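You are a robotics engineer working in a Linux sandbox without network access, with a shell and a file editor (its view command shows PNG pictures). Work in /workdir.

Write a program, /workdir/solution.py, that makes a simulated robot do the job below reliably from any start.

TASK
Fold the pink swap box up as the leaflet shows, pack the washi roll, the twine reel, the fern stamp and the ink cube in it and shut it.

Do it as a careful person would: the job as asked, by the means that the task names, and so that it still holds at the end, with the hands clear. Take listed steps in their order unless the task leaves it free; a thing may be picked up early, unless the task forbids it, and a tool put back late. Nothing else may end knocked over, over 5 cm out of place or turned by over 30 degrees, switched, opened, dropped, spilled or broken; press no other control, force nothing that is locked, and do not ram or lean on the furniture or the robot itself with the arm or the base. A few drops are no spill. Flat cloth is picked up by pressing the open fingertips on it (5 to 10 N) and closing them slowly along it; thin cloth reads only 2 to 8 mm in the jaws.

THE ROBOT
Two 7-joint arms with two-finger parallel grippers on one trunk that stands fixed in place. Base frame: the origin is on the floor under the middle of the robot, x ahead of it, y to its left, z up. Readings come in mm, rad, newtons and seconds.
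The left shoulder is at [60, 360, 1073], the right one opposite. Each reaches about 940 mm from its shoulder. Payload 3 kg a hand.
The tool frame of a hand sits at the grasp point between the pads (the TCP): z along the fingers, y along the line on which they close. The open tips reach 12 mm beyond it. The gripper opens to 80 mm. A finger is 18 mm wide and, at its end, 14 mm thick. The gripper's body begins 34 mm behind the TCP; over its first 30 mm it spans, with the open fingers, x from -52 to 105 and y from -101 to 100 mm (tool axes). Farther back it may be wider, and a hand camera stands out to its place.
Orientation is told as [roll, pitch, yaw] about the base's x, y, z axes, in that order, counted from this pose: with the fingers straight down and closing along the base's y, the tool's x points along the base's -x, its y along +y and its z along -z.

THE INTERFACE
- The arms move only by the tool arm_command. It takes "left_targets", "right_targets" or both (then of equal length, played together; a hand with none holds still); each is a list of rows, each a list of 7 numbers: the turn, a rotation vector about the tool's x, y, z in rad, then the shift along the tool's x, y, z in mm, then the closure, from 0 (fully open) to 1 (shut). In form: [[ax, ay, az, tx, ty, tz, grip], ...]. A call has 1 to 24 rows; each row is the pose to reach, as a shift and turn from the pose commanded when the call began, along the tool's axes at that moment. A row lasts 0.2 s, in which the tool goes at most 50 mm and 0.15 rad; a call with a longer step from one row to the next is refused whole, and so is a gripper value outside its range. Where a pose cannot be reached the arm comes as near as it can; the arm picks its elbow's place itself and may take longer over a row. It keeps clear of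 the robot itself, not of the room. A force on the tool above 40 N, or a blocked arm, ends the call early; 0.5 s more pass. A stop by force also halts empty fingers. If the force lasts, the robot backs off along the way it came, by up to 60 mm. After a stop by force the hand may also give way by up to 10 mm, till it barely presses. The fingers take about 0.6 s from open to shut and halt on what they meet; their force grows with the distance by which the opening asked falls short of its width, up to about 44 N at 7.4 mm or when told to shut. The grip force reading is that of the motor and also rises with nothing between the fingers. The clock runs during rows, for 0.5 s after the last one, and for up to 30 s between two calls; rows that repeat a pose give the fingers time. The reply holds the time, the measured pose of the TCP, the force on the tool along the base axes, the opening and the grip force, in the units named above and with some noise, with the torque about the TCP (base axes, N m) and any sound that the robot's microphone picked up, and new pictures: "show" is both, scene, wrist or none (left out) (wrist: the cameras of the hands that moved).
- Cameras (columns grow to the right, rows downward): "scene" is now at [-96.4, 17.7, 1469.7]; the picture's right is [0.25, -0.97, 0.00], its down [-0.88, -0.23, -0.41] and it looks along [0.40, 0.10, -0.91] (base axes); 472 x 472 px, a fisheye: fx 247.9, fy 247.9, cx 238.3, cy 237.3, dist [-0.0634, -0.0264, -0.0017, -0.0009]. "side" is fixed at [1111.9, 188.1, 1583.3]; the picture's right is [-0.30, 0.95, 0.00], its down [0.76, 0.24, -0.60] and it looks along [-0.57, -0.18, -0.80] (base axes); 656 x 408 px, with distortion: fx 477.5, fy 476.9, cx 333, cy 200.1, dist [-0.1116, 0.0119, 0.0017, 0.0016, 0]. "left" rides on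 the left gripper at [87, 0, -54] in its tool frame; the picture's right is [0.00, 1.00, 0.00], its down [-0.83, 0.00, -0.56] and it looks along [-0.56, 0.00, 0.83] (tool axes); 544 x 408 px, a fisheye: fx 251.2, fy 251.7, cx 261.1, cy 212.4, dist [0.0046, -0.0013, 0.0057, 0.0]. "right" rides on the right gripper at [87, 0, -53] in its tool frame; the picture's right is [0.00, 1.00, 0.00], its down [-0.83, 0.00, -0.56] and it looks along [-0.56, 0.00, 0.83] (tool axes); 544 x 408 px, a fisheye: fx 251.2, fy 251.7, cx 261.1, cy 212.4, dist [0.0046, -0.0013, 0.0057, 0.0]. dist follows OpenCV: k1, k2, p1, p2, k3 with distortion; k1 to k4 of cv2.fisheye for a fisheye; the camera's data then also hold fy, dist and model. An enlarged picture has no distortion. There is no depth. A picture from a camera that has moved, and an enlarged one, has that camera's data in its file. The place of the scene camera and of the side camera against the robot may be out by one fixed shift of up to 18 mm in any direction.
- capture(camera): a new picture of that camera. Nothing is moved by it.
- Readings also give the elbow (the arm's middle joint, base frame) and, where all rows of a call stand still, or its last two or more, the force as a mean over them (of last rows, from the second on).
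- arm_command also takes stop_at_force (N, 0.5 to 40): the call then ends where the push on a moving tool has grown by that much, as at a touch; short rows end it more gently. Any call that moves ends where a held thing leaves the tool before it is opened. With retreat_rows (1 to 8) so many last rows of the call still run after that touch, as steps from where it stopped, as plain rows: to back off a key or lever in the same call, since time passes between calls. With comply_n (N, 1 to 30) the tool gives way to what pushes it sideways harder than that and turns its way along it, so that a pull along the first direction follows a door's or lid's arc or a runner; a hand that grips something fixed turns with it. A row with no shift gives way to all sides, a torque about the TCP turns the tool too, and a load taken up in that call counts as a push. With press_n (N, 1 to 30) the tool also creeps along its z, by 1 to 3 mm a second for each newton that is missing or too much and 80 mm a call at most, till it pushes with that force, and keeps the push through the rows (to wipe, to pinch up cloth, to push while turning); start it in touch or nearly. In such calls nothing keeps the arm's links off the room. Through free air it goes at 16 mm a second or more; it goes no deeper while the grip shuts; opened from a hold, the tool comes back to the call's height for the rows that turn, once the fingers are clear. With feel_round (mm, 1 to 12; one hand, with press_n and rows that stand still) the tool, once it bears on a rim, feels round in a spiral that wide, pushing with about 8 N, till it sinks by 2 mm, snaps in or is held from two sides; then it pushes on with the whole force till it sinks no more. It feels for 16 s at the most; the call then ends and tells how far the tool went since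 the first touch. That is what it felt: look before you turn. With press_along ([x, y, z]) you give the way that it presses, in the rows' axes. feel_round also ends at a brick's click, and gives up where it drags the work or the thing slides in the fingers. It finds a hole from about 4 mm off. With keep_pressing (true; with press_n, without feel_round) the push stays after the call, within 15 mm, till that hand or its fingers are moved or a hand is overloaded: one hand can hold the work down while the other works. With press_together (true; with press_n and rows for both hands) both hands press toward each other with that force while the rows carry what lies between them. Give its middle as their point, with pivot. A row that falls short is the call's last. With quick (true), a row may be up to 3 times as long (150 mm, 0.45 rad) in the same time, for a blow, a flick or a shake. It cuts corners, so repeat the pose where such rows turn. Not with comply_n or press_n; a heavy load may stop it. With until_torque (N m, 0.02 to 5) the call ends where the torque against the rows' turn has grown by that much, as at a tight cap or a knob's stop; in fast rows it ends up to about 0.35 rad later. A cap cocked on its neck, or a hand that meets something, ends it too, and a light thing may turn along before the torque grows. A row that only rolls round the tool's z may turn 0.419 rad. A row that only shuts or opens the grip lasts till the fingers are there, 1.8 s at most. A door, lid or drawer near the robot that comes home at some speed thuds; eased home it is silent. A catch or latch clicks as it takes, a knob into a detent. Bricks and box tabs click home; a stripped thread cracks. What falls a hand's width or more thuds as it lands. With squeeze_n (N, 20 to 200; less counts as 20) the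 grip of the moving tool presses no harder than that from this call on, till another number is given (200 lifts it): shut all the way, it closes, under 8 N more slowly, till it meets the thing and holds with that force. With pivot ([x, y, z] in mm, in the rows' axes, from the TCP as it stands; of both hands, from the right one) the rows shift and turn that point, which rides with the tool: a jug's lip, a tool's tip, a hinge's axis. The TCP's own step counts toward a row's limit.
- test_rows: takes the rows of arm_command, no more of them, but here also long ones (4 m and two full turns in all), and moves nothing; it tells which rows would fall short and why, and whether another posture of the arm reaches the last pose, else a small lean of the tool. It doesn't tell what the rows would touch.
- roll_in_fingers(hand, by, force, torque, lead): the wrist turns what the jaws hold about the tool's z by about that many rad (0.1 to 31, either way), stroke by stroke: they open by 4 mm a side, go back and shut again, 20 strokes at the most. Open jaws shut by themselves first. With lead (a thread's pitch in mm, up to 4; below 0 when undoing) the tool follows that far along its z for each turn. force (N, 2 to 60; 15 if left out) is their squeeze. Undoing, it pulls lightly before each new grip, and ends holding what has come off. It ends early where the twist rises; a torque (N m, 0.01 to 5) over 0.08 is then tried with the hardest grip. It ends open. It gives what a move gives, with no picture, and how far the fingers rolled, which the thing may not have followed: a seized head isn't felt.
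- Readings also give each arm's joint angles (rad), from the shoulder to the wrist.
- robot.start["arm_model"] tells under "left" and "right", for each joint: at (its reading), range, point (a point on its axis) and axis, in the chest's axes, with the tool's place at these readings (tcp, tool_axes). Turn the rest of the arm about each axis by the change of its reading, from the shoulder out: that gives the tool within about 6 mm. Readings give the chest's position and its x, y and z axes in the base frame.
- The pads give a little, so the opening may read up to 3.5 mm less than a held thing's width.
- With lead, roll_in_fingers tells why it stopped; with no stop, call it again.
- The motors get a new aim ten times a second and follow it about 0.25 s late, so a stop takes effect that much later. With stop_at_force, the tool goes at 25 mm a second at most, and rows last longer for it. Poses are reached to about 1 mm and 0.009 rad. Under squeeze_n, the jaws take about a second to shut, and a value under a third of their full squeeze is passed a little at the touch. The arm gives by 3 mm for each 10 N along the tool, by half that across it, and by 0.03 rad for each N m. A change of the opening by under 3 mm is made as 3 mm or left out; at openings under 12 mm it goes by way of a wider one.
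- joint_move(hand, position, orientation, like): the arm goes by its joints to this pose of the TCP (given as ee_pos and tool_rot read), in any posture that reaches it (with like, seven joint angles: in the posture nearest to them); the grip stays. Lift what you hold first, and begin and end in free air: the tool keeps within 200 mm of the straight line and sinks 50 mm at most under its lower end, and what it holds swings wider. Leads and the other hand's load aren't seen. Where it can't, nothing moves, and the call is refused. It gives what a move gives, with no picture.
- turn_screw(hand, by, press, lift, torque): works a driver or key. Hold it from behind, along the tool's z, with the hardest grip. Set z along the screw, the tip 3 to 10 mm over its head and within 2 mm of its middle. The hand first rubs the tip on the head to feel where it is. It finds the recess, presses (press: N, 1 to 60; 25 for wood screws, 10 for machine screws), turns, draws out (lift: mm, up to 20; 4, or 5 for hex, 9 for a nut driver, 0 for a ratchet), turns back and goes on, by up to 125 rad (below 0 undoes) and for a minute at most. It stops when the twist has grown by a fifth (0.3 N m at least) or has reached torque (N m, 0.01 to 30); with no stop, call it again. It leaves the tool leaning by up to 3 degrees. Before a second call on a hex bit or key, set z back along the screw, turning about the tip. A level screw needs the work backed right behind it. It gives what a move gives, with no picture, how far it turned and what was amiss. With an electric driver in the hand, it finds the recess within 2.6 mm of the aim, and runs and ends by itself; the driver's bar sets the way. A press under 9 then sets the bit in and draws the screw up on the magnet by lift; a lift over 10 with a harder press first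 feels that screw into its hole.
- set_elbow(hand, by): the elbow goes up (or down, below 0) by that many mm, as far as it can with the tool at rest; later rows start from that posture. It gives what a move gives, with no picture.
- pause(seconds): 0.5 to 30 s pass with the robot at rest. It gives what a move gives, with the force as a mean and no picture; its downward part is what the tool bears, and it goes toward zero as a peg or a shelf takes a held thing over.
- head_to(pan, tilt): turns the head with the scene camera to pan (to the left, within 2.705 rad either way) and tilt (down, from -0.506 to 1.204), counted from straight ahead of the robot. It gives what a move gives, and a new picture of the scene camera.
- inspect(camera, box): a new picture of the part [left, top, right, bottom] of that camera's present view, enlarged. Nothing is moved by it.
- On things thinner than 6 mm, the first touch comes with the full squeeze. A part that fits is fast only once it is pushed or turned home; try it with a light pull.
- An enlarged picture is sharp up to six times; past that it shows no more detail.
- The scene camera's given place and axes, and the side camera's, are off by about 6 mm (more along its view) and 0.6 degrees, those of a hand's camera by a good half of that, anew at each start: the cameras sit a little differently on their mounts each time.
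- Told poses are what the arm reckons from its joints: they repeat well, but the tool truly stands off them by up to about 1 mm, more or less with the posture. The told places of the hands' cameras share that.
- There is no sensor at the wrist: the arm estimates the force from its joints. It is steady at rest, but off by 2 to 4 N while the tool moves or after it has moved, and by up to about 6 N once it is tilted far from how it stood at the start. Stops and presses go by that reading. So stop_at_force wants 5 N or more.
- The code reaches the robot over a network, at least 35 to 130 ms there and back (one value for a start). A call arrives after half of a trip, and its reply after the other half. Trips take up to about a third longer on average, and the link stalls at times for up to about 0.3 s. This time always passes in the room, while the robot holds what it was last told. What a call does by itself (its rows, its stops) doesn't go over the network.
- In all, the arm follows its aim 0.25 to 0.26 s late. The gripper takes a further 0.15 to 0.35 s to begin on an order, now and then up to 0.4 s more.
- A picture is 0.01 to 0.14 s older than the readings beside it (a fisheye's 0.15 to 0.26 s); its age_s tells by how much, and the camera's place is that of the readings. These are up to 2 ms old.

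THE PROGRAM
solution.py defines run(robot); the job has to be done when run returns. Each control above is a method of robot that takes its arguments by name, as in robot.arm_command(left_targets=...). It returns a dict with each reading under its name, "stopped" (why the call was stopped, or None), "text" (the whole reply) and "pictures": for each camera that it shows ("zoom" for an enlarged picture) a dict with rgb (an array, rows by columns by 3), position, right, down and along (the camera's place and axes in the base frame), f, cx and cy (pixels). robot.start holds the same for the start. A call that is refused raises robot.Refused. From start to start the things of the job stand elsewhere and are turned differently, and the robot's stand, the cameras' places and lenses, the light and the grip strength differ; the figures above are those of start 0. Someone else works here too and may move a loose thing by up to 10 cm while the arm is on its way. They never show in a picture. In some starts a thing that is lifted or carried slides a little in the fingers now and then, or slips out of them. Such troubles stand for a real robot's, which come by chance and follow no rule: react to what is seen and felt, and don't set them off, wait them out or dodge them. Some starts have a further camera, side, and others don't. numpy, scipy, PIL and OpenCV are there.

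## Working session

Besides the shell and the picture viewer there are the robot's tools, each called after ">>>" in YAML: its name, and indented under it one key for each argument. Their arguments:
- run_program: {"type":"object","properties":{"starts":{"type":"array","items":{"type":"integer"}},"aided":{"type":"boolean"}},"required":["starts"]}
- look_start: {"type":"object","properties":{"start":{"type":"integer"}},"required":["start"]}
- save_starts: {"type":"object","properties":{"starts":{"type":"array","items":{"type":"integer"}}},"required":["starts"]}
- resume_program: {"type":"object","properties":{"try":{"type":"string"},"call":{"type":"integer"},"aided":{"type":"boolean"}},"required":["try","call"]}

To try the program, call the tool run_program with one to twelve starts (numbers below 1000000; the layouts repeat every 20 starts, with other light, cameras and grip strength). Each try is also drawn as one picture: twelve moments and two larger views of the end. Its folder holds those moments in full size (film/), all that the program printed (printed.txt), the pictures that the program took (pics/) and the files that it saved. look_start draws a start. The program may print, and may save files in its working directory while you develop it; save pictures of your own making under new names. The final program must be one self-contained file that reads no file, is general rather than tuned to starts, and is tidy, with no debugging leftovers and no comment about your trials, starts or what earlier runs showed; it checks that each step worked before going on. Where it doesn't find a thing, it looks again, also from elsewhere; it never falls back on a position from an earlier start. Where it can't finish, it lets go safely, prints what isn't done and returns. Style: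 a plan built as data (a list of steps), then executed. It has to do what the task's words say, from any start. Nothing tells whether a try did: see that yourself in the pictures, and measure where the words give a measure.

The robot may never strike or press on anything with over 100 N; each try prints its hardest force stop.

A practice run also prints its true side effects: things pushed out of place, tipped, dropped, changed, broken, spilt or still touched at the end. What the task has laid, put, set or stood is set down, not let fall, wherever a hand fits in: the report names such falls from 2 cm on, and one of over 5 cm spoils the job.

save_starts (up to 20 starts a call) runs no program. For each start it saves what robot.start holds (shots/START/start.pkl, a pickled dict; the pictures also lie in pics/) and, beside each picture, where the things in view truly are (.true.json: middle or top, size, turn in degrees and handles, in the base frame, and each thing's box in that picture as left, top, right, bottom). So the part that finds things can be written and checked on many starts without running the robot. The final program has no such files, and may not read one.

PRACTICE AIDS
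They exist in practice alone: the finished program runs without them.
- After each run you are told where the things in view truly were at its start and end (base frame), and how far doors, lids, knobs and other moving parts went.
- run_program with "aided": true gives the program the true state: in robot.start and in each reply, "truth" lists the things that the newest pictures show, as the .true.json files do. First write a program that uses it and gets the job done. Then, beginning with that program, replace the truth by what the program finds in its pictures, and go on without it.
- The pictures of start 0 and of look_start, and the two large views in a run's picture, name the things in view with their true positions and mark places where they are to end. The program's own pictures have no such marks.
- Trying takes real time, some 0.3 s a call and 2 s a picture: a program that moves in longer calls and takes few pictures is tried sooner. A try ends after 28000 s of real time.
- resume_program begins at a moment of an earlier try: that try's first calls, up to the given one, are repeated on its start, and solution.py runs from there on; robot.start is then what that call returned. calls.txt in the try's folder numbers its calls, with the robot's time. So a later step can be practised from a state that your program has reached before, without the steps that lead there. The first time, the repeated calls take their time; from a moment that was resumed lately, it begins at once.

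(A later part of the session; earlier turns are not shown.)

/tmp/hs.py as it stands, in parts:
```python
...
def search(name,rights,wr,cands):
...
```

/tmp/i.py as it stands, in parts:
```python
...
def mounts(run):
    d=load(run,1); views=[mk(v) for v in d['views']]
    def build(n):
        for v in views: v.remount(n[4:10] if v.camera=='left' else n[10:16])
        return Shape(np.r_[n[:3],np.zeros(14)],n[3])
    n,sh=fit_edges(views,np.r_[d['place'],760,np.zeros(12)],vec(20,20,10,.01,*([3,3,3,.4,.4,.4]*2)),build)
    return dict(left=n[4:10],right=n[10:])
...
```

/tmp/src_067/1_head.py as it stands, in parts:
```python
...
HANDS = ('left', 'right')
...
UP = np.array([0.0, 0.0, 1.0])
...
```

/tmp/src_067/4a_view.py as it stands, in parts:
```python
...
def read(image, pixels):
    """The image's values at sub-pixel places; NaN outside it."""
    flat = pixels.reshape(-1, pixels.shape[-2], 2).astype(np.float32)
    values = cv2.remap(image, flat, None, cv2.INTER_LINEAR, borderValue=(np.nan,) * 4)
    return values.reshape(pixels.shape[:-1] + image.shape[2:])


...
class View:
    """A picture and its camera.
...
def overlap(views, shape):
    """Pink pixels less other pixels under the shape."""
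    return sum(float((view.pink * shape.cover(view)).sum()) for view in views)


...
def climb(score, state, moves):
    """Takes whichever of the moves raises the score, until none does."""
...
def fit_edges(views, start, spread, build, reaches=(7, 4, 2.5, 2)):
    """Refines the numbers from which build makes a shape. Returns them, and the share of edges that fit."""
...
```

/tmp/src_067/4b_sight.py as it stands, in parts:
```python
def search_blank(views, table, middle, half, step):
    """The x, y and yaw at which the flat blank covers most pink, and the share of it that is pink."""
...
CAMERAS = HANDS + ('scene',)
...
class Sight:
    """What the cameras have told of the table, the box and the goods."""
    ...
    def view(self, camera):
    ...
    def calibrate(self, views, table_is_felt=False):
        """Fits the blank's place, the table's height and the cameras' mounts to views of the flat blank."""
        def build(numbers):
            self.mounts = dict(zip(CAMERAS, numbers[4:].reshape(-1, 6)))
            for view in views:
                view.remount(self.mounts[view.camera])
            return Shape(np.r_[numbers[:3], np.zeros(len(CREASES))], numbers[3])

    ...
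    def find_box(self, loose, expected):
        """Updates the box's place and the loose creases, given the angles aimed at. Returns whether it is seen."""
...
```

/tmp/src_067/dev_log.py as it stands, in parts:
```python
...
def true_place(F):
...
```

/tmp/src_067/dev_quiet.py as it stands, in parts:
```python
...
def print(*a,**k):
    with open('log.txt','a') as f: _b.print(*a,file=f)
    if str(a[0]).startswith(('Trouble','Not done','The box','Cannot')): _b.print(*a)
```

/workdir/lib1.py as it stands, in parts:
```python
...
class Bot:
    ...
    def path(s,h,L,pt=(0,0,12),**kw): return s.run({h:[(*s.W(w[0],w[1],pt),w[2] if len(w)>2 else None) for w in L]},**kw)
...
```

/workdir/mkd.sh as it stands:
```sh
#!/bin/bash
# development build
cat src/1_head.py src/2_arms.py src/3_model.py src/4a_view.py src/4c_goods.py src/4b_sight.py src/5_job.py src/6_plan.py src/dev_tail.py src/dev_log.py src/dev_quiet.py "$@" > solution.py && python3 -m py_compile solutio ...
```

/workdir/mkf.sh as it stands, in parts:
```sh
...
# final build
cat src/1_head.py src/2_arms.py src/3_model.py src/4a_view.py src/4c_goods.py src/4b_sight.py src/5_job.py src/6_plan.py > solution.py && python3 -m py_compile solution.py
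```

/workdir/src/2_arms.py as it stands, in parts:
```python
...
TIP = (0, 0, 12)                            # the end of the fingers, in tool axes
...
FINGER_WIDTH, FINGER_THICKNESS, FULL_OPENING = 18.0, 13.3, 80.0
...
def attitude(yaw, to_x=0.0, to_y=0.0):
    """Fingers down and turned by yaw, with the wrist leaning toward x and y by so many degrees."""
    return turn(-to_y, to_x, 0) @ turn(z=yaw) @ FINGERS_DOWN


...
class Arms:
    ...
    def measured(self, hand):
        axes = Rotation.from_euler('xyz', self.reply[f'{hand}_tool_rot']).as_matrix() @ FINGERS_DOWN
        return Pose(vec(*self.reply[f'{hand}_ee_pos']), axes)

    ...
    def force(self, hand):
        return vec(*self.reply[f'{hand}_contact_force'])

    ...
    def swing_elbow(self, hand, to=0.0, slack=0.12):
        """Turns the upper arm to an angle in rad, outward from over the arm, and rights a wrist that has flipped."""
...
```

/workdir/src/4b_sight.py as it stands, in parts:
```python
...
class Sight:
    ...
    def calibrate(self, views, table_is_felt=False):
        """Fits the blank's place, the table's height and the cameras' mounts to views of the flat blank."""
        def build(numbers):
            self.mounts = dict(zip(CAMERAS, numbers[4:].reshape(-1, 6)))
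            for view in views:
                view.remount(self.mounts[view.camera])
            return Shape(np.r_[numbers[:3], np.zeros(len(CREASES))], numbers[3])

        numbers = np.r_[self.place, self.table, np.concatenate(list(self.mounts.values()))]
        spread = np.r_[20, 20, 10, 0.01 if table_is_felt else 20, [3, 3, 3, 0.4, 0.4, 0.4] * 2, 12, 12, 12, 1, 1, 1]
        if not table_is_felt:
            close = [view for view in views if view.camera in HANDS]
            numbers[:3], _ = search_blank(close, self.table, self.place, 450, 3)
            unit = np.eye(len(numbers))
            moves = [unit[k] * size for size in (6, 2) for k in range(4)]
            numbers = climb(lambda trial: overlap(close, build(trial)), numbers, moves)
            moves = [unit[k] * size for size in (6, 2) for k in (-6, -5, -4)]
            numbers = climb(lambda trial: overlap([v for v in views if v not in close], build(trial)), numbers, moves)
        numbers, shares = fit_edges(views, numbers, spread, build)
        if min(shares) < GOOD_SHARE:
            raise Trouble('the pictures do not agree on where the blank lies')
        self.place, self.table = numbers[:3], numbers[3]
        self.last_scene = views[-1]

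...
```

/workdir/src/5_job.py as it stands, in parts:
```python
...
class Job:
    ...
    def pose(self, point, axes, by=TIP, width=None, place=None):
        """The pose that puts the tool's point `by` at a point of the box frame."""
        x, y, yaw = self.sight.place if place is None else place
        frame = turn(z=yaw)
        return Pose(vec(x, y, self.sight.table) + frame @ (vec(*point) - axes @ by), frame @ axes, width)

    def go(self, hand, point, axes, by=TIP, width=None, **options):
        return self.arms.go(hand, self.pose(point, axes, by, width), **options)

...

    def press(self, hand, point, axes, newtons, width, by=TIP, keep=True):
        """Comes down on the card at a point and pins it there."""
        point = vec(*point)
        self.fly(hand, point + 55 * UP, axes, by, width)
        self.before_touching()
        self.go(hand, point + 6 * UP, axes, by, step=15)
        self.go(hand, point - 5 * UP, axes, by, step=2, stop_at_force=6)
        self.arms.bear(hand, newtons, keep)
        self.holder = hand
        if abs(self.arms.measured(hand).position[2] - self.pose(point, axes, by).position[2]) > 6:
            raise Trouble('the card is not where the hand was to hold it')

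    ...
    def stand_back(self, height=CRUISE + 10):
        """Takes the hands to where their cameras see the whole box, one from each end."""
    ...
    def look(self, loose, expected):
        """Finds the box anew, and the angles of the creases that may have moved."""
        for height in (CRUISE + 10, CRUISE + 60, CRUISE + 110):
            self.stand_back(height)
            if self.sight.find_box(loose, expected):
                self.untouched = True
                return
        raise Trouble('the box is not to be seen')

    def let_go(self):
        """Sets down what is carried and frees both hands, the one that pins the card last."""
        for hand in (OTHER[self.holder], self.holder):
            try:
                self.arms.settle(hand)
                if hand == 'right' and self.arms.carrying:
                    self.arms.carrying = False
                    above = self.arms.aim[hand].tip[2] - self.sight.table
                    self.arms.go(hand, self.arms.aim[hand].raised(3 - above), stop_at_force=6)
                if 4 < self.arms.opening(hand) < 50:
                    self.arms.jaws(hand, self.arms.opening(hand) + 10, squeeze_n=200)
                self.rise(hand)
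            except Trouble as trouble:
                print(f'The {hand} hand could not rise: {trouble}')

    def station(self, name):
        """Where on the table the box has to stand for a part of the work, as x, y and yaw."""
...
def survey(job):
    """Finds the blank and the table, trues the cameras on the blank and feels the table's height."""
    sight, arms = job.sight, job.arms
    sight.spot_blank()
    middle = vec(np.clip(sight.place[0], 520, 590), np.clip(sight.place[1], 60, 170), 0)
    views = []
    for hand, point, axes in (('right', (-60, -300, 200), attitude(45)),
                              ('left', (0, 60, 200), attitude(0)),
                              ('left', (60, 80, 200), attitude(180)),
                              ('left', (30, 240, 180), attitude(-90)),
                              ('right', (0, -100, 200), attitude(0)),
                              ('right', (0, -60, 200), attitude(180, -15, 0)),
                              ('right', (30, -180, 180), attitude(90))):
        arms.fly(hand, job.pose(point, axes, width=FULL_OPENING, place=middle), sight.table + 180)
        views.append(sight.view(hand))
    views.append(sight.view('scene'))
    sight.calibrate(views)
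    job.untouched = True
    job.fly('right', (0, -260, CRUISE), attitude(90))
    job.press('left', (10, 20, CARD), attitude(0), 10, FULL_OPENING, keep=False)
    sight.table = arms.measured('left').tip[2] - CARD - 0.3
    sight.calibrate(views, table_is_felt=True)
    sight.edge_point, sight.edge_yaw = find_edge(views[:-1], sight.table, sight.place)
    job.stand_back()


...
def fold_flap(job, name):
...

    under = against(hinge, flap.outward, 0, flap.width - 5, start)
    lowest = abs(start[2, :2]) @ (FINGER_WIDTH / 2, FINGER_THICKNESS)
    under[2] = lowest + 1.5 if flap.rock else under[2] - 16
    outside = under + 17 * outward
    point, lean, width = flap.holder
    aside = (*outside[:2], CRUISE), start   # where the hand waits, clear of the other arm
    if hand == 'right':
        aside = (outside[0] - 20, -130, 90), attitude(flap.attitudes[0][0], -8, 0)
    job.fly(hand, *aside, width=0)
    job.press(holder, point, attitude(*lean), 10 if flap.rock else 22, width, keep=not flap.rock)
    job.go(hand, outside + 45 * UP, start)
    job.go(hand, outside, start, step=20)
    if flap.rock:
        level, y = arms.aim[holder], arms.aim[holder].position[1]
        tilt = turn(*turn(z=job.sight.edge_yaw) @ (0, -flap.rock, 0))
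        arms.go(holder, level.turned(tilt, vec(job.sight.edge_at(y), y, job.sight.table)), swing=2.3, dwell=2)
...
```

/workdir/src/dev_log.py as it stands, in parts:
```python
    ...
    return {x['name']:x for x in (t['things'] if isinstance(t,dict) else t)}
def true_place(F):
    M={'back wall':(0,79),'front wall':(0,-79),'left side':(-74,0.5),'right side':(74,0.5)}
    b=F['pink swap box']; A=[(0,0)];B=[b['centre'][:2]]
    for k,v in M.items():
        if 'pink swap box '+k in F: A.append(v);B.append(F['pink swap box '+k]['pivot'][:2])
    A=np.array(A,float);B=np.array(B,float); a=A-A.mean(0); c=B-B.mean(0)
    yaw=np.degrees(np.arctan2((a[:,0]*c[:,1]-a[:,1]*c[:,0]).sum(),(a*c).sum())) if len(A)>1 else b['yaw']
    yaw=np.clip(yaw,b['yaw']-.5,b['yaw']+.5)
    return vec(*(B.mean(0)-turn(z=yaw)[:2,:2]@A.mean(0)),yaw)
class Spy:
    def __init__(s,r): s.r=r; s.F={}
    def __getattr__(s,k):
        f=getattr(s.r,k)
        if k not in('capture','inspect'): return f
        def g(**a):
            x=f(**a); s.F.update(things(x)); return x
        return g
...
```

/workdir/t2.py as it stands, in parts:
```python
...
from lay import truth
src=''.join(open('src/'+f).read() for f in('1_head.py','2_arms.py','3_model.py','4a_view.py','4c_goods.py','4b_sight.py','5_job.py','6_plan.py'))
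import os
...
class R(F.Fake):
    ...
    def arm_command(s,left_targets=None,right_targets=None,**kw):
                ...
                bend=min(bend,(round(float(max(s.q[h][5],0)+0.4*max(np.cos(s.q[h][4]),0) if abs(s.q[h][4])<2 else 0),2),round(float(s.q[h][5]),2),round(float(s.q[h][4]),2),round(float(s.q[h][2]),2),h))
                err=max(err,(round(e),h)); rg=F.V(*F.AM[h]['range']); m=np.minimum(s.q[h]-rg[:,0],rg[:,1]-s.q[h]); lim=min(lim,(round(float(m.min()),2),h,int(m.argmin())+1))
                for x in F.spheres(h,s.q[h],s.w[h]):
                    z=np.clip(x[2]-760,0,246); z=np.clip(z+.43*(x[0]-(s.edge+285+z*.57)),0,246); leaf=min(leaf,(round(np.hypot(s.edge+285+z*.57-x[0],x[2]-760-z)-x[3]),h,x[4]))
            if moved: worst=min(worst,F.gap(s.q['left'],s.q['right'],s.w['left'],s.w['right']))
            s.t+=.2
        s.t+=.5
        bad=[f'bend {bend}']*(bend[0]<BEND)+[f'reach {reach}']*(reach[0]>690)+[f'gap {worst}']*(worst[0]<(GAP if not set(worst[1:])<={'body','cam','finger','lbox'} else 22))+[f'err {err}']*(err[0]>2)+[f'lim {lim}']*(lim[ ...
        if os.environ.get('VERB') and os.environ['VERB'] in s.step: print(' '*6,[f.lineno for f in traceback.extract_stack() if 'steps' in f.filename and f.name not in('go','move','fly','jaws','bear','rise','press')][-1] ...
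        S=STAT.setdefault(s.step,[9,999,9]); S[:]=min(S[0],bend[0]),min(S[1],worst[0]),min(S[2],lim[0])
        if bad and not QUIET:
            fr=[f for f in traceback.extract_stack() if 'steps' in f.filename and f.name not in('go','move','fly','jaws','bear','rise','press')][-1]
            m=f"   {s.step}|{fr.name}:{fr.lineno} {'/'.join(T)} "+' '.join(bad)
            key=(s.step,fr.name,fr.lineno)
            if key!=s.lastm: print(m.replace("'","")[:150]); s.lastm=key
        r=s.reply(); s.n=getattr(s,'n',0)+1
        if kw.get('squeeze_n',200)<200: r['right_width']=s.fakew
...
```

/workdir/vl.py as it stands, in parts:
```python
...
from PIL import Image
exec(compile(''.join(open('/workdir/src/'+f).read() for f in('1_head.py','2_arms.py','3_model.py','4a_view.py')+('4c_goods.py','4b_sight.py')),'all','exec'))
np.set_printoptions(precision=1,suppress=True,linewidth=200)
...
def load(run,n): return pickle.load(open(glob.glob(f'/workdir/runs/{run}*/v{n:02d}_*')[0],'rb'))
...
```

```bash
cd /workdir; sed -i 's/attitude(flap.attitudes\[0\]\[0\], -8, 0)/attitude(flap.attitudes[0][0], -10, 0)/' src/5_job.py; sed -i 's/bend\[0\],worst\[0\],lim)/bend[0],worst,lim)/' t2.py; VERB='near side' python3 t2.py 11,3 'near side' | cut -c1-150
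```

```text
LAYOUT 11 edge 391.0 stations [[431.0, 170.0], [480.0, 170.0], [433.0, 60.0], [473.0, 60.0], [520.0, 60.0], [520.0, 148.0]]
       927 l[-0.02, -0.14, -0.1, 2.64, -0.02, 0.64, -1.67] 1.04 (327, 'body', 'body') (0.4, 'left', 4)
       927 r[0.47, 0.1, 0.28, 2.35, -0.04, 0.7, -0.78] 1.1 (273, 'j6', 'wrist') (0.46, 'right', 4)
       1148 r[0.92, -0.05, 0.18, 2.59, -0.29, 0.54, -1.8] 0.92 (181, 'shoulder', 'body') (0.45, 'right', 4)
       1148 r[0.9, 0.12, 0.16, 2.59, -0.47, 0.39, -1.65] 0.75 (189, 'shoulder', 'body') (0.44, 'right', 4)
       1149 l[0.26, 0.05, 0.07, 2.39, 0.11, 1.0, -2.89] 1.07 (114, 'body', 'cam') (0.41, 'left', 4)
       1149 l[0.26, 0.26, 0.07, 2.41, 0.12, 0.78, -2.91] 1.18 (113, 'body', 'cam') (0.63, 'left', 4)
       1149 l[0.26, 0.39, 0.07, 2.39, 0.12, 0.67, -2.92] 1.06 (105, 'j6', 'cam') (0.64, 'left', 4)
       1149 l[0.26, 0.42, 0.07, 2.38, 0.12, 0.64, -2.92] 1.04 (101, 'j6', 'cam') (0.65, 'left', 4)
       1149 l[0.26, 0.42, 0.07, 2.38, 0.12, 0.64, -2.92] 9 (999,) (9,)
       1150 r[1.21, 0.46, -0.05, 2.27, -1.2, 0.49, -0.87] 0.63 (83, 'j6', 'cam') (0.55, 'right', 4)
       1151 r[1.23, 0.58, -0.08, 2.21, -1.29, 0.45, -0.75] 0.56 (95, 'j6', 'j6') (0.81, 'right', 4)
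       1156 r[1.21, 0.59, -0.09, 2.19, -1.3, 0.44, -0.78] 0.55 (83, 'j6', 'j6') (0.85, 'right', 4)
       1161 r[1.09, 0.55, -0.1, 2.14, -1.2, 0.41, -1.02] 0.56 (26, 'body', 'cam') (0.8, 'right', 4)
       1161 r[1.09, 0.55, -0.1, 2.14, -1.2, 0.41, -1.02] 9 (999,) (9,)
       1163 r[1.17, 0.48, -0.07, 2.23, -1.21, 0.46, -0.92] 0.58 (52, 'body', 'cam') (0.8, 'right', 4)
       1164 r[1.21, 0.46, -0.05, 2.27, -1.2, 0.49, -0.87] 0.64 (84, 'j6', 'cam') (0.77, 'right', 4)
       1165 r[0.89, 0.12, 0.17, 2.59, -0.47, 0.39, -1.65] 0.63 (83, 'j6', 'cam') (0.45, 'right', 4)
       925 l[0.25, 0.05, 0.07, 2.39, 0.11, 1.0, -2.89] 1.11 (111, 'body', 'cam') (0.63, 'left', 4)
       925 r[0.88, -0.05, 0.22, 2.59, -0.29, 0.54, -1.8] 0.83 (111, 'body', 'cam') (0.44, 'right', 4)
       927 l[-0.01, -0.14, -0.11, 2.64, -0.02, 0.64, -1.67] 1.04 (129, 'body', 'cam') (0.4, 'left', 4)
       927 r[0.71, 0.09, 0.04, 2.35, -0.01, 0.7, -0.81] 0.93 (201, 'shoulder', 'body') (0.45, 'right', 4)
   time 56
LAYOUT 3 edge 551.0 stations [[591.0, 171.0], [591.0, 171.0], [593.0, 71.0], [593.0, 64.0], [633.0, 64.0], [633.0, 148.0]]
       927 l[-0.15, 0.15, 0.05, 2.27, -0.01, 0.72, -1.66] 1.12 (331, 'body', 'body') (0.77, 'left', 4)
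       927 r[0.34, 0.43, 0.27, 1.86, -0.15, 0.86, -0.89] 1.23 (282, 'j6', 'wrist') (0.5, 'right', 4)
       1148 r[0.56, 0.19, 0.27, 2.3, -0.33, 0.57, -2.05] 0.95 (201, 'j6', 'body') (0.74, 'right', 4)
       1148 r[0.59, 0.32, 0.22, 2.29, -0.45, 0.45, -1.94] 0.81 (220, 'j6', 'body') (0.74, 'right', 4)
       1149 l[-0.07, 0.48, 0.35, 1.8, -0.08, 1.2, -2.83] 1.15 (114, 'body', 'cam') (0.79, 'left', 4)
       1149 l[-0.05, 0.63, 0.32, 1.81, -0.13, 1.04, -2.81] 1.43 (113, 'body', 'cam') (0.83, 'left', 7)
       1149 l[-0.03, 0.72, 0.3, 1.8, -0.16, 0.96, -2.8] 1.35 (113, 'j6', 'cam') (0.84, 'left', 7)
       1149 l[-0.03, 0.75, 0.29, 1.79, -0.16, 0.94, -2.8] 1.34 (109, 'j6', 'cam') (0.84, 'left', 7)
       1149 l[-0.03, 0.75, 0.29, 1.79, -0.16, 0.94, -2.8] 9 (999,) (9,)
       1150 r[1.04, 0.61, -0.16, 2.04, -1.1, 0.36, -1.2] 0.54 (89, 'j6', 'cam') (0.81, 'right', 4)
       1151 r[1.07, 0.73, -0.2, 1.98, -1.16, 0.31, -1.1] 0.47 (102, 'lbox', 'cam') (0.89, 'right', 6)
       1156 r[1.04, 0.74, -0.19, 1.95, -1.14, 0.31, -1.14] 0.47 (89, 'lbox', 'cam') (0.88, 'right', 6)
       1161 r[0.88, 0.74, -0.12, 1.83, -0.99, 0.35, -1.43] 0.51 (26, 'body', 'cam') (0.91, 'right', 6)
       1161 r[0.88, 0.74, -0.12, 1.83, -0.99, 0.35, -1.43] 9 (999,) (9,)
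       1163 r[0.99, 0.65, -0.15, 1.97, -1.06, 0.35, -1.28] 0.55 (52, 'body', 'cam') (0.93, 'right', 6)
       1164 r[1.04, 0.61, -0.16, 2.04, -1.1, 0.36, -1.2] 0.54 (89, 'j6', 'cam') (0.94, 'right', 6)
       1165 r[0.59, 0.32, 0.22, 2.29, -0.45, 0.45, -1.94] 0.6 (89, 'j6', 'cam') (0.74, 'right', 4)
       925 l[-0.07, 0.48, 0.35, 1.8, -0.08, 1.2, -2.83] 1.38 (111, 'body', 'cam') (0.82, 'left', 7)
       925 r[0.55, 0.19, 0.28, 2.3, -0.33, 0.57, -2.04] 0.88 (111, 'body', 'cam') (0.74, 'right', 4)
       927 l[-0.15, 0.15, 0.05, 2.27, -0.01, 0.72, -1.66] 1.12 (126, 'body', 'cam') (0.77, 'left', 4)
       927 r[0.54, 0.42, 0.05, 1.87, -0.03, 0.86, -0.97] 0.97 (201, 'j6', 'body') (0.76, 'right', 4)
   time 56
```

```bash
cd /workdir; (NOISE=1 BEND=.28 GAP=52 python3 t2.py 0,1,2,3,4,5,6,7,8,9 > /tmp/k1.txt & NOISE=1 BEND=.28 GAP=52 python3 t2.py 10,11,12,13,14,15,16,17,18,19 > /tmp/k2.txt; wait); cat /tmp/k1.txt /tmp/k2.txt | grep -v '^   time' | sed 's/stations.*//' | cut -c1-150 | awk '/^LAYOUT/{h=$0;next}{if(h){print h;h=""};print}'
```

```text
LAYOUT 1 edge 401.0 
   slide the blank into p|drag_blank:1056 right leaf (23, right, body)
LAYOUT 3 edge 551.0 
   fold the far side up|fold_flap:1148 left reach (693, left)
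   fold the far side up|fold_flap:1151 left reach (693, left)
   fold the far side up|fold_flap:1165 left reach (693, left)
LAYOUT 5 edge 351 
   fold the back ears in|fold_ears:1185 left leaf (20, left, body)
   fold the tuck in|fold_flap:1149 right bend (0.27, 0.02, -0.88, -0.26, right)
   fold the tuck in|fold_flap:1155 right bend (0.24, -0.11, -0.94, -0.76, right)
   fold the tuck in|fold_flap:1158 right bend (0.23, -0.07, -0.95, -0.6, right)
   bring the lid over, wi|guide_wings_in:1500 right bend (0.23, -0.01, 0.97, 0.26, right)
LAYOUT 6 edge 351.0 
   fold the back ears in|fold_ears:1185 left leaf (20, left, body)
   raise the front wall|raise_front_wall:1233 right bend (0.27, 0.26, 1.54, -0.19, right)
   bring the lid over, wi|guide_wings_in:1500 right bend (0.23, -0.01, 0.96, 0.27, right)
LAYOUT 9 edge 401.0 
   bring the lid over, wi|guide_wings_in:1500 right bend (0.27, -0.0, 0.81, 0.03, right)
LAYOUT 10 edge 551 
   slide the blank into p|drag_blank:1056 right leaf (21, right, body)
   fold the far side up|fold_flap:1148 left reach (693, left)
   fold the far side up|fold_flap:1151 left reach (693, left)
   fold the far side up|fold_flap:1165 left reach (693, left)
LAYOUT 12 edge 441.0 
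   pack the twine reel|pack:1415 right leaf (20, right, body)
LAYOUT 13 edge 351.0 
   fold the back ears in|fold_ears:1185 left leaf (20, left, body)
   fold the far wing in|fold_flap:1149 right bend (0.27, -0.01, -0.82, -0.3, right)
   fold the far wing in|fold_flap:1155 right bend (0.26, -0.07, -0.86, -0.54, right)
   fold the far wing in|fold_flap:1158 right bend (0.26, -0.09, -0.86, -0.62, right)
   fold the tuck in|fold_flap:1149 right bend (0.26, -0.01, -0.85, -0.29, right)
   fold the tuck in|fold_flap:1155 right bend (0.25, -0.11, -0.89, -0.77, right)
   fold the tuck in|fold_flap:1158 right bend (0.25, -0.08, -0.91, -0.61, right)
   bring the lid over, wi|guide_wings_in:1500 right bend (0.21, -0.0, 1.01, 0.22, right)
LAYOUT 14 edge 451 
   fold the near side up|fold_flap:1163 right gap (51, j6, cam)
LAYOUT 15 edge 501 
   pack the twine reel|set_down:1398 right reach (693, right)
```

```bash
cd /workdir; python3 - <<'E'
s=open('src/5_job.py').read()
s=s.replace('''by=TIP, keep=True):
        """Comes down on the card at a point and pins it there."""''','''by=TIP, keep=True, doubt=6):
        """Comes down on the card at a point, whose height is known within doubt, and pins it there."""''')
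s=s.replace("""point + 6 * UP, axes, by, step=15)
        self.go(hand, point - 5 * UP,""","""point + doubt * UP, axes, by, step=15)
        self.go(hand, point - doubt * UP,""")
s=s.replace("""        if abs(self.arms.measured(hand).position[2] - self.pose(point, axes, by).position[2]) > 6:
""","""        off = self.arms.measured(hand).position[2] - self.pose(point, axes, by).position[2]
        if abs(off) > doubt or self.arms.force(hand)[2] < newtons / 3:
""")
s=s.replace("attitude(0), 10, FULL_OPENING, keep=False)\n    sight.table","attitude(0), 10, FULL_OPENING, keep=False, doubt=25)\n    sight.table")
s=s.replace("""            self.stand_back(height)
            if self.sight.find_box(loose, expected):
""","""            try:
                self.stand_back(height)
            except Trouble as trouble:
                print(f'Trouble in standing back: {trouble}')
                self.let_go()
                continue
            if self.sight.find_box(loose, expected):
""")
s=s.replace("""could not rise: {trouble}')
""","""could not rise: {trouble}')
                self.arms.swing_elbow(hand, slack=np.inf)
""")
open('src/5_job.py','w').write(s)
s=open('src/4b_sight.py').read()
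old=s[s.index("        numbers = np.r_[self.place, self.table, np.conc"):s.index("        numbers, shares = fit_edges(views, numbers")]
new='''        numbers = np.r_[self.place, self.table, np.zeros(6 * len(CAMERAS))]
        spread = np.r_[20, 20, 10, 0.01 if table_is_felt else 20, [3, 3, 3, 0.4, 0.4, 0.4] * 2, 12, 12, 12, 1, 1, 1]
        close = [view for view in views if view.camera in HANDS]
        if not table_is_felt:
            numbers[:3], _ = search_blank(close, self.table, self.place, 450, 3)
        unit = np.eye(len(numbers))
        moves = [unit[k] * size for size in (6, 2) for k in range(3 if table_is_felt else 4)]
        numbers = climb(lambda trial: overlap(close, build(trial)), numbers, moves)
        moves = [unit[k] * size for size in (6, 2) for k in (-6, -5, -4)]
        numbers = climb(lambda trial: overlap([v for v in views if v not in close], build(trial)), numbers, moves)
'''
s=s.replace(old,new); open('src/4b_sight.py','w').write(s)
E
python3 - <<'E'
import re,glob
# force after each bear: the line following a stop line with same function:line
v=[]
for f in glob.glob('/workdir/runs/0[56]*/trace.txt'):
    L=open(f).read().split('\n')
    for a,b in zip(L,L[1:]):
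        if 'changed by as much' in a and a.split()[1]==b.split()[1] and not b.split()[1].startswith(('set_down','pack','m2')):
            m=re.search(r'F\[\s*(\S+)\s+(\S+)\s+([-0-9.]+)\s*\]',b)
            if m: v.append((float(m.group(3)),b.split()[1].split(':')[0]))
import collections
d=collections.defaultdict(list)
for x,k in v: d[k].append(x)
for k,x in d.items(): print(k,len(x),sorted(x)[:5])
E
cat > /tmp/tc.py <<'E'
import sys,glob,pickle,time; sys.path.insert(0,'/workdir')
src=''.join(open('/workdir/src/'+f).read() for f in('1_head.py','2_arms.py','3_model.py','4a_view.py','4c_goods.py','4b_sight.py'))
exec(src); d=open('/workdir/src/dev_log.py').read(); exec(d[d.index('def true_place'):d.index('class Spy')])
np.set_printoptions(precision=1,suppress=True,linewidth=200)
for f in sys.argv[1:]:
    d=pickle.load(open(f,'rb')); s=Sight(None,None); s.place=d['p0']; tp=true_place(d['truth'])
    views=[View(p,c,np.zeros(6),b) for p,c,m,b in d['views'][-8:]]
    try:
        s.calibrate(views); z=s.table; e=s.place-tp; s.table=760.3; t=time.time(); s.calibrate(views,True)
        print(f.split('/')[-2],'z %.1f'%z,e,'->',s.place-tp,*[m[:3] for m in s.mounts.values()],'%.1fs'%(time.time()-t))
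    except Trouble as t: print(f,t)
E
ls runs/*/v01_calib.pkl | wc -l; F=($(ls runs/*/v01_calib.pkl | sort -t_ -k2 -u)); echo ${#F[@]}; (python3 /tmp/tc.py ${F[@]:0:12} > /tmp/c1 & python3 /tmp/tc.py ${F[@]:12} > /tmp/c2; wait); cat /tmp/c1 /tmp/c2
```

```text
survey 21 [8.0, 8.6, 8.8, 8.9, 9.1]
drag_blank 127 [7.0, 7.8, 8.1, 8.1, 8.2]
fold_flap 46 [19.9, 20.3, 20.4, 20.5, 20.7]
pin_end 36 [13.8, 14.0, 14.2, 14.2, 14.5]
raise_front_wall 24 [16.8, 18.7, 18.8, 19.0, 19.0]
fold_ears 9 [18.1, 18.6, 19.4, 19.6, 20.0]
lock_front_wall 11 [12.6, 13.7, 14.2, 14.4, 14.7]
34
27
060_start125 z 757.9 [ 0.  -0.2 -0. ] -> [-0.1 -0.2 -0.1] [0.2 0.8 2.5] [ 1.6 -3.1  6. ] [-1.4 -0.1 15.7] 0.7s
056_start126 z 765.0 [ 0.5 -1.8  0.2] -> [ 0.6 -1.7  0.3] [1.5 5.5 6.4] [-0.9  0.  -0.2] [ 3.1 -1.   8.4] 0.9s
060_start127 z 757.9 [-0.  -1.3  0. ] -> [-0.2 -1.5 -0.1] [ 1.   1.7 -2.6] [ 1.6 -1.6  0.2] [ 7.1  1.7 20. ] 0.8s
065_start128 z 759.0 [-0.6 -0.9 -0.2] -> [-0.7 -1.  -0.3] [3.2 2.  3.1] [-0.4  0.2 -2.1] [ 6.4 -2.2 13.9] 0.7s
065_start129 z 760.0 [ 1.5 -0.  -0.3] -> [ 1.5 -0.  -0.3] [-0.5  4.2 -1.3] [-2.2 -2.4  6.6] [-7.9 -2.  15.1] 0.8s
058_start130 z 763.6 [-2.3 -1.8  0.2] -> [-2.1 -1.4  0.3] [-0.9  2.6  5.1] [ 0.1 -0.3  3. ] [ 5.2 -1.3  9. ] 0.8s
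065_start131 z 760.3 [-0.2 -2.   0. ] -> [-0.2 -2.   0. ] [-3.7 -0.7  0.5] [ 1.9 -2.7  8.5] [ 7.6 -0.6  6.2] 0.8s
065_start132 z 750.2 [0.8 1.1 0.3] -> [ 0.1 -0.3 -0.1] [ 1.5 -1.6  1.9] [ 0.1 -1.4 -2.7] [0.9 1.2 6.5] 0.8s
058_start133 z 762.4 [ 1.3 -1.2  0. ] -> [ 1.4 -1.2  0.1] [-1.  -0.4  1.1] [ 1.9 -0.1  0.4] [-6.6  3.5 17.6] 0.7s
059_start134 z 758.3 [ 0.3 -0.9 -0.2] -> [ 0.2 -0.9 -0.2] [2.2 1.3 0.9] [-0.4  1.9  6.2] [-4.5 -2.6  8.7] 0.9s
056_start135 z 762.3 [ 0.  -2.2 -0.2] -> [ 0.1 -2.2 -0.1] [-2.1  0.8  5.3] [ 2.7  1.7 -0.3] [-7.2 -0.   9.7] 1.1s
056_start144 z 759.2 [ 1.3 -0.6 -0.1] -> [ 1.2 -0.6 -0.1] [ 2.1 -1.7 -0.4] [4.1 0.6 1.8] [-0.6  2.9 24.1] 1.2s
058_start146 z 762.2 [-0.8 -0.7  0.2] -> [-0.8 -0.7  0.3] [3.1 2.  5.2] [-2.2  0.3  0. ] [ 9.3 -5.5 20.6] 1.2s
059_start150 z 754.8 [-0.2 -0.6  0.3] -> [-0.5 -1.1  0.1] [2.8 4.  0.3] [-0.2 -0.5  4. ] [-9.1 -3.6 15.9] 1.1s
059_start166 z 761.1 [ 1.5 -0.2  0. ] -> [ 1.5 -0.2  0. ] [ 1.9 -0.4 -2.2] [-0.5  0.3 -4.4] [ 7.6  7.1 22. ] 1.1sTraceback (most recent call last):
  File "/tmp/tc.py", line 6, in <module>
    d=pickle.load(open(f,'rb')); s=Sight(None,None); s.place=d['p0']; tp=true_place(d['truth'])
                                                             ~^^^^^^
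KeyError: 'p0'
```

```bash
cd /workdir; grep -A1 -h 'fold_flap:11[34]. r.*w7[56]' runs/065_start128/trace.txt | head -8 | cut -c1-140; ./mkd.sh
```

```text
189.5 fold_flap:1145 r [-24.9 -56.6 150.5] F[ 0.8  0.6 -0.7] w76.0 
190.7 fold_flap:1145 r [-25.2 -56.2  61.5] F[1.8 1.4 1.8] w76.0 
192.1 fold_flap:1145 r [-24.5 -56.   11.8] F[0.7 0.8 0.6] w76.0 
194.0 fold_flap:1145 r [-24.5 -56.3   6.5] F[1.5 0.4 0.9] w76.0 stopped in row 6 (right hand): the force on the tool changed by as muc
195.9 fold_flap:1145 r [-24.2 -55.6   6.4] F[-2.3 -2.4 10.8] w76.0 
197.1 fold_flap:1146 l [134.8  62.   50. ] F[ 1.8  1.7 -0.4] w0.0 
```

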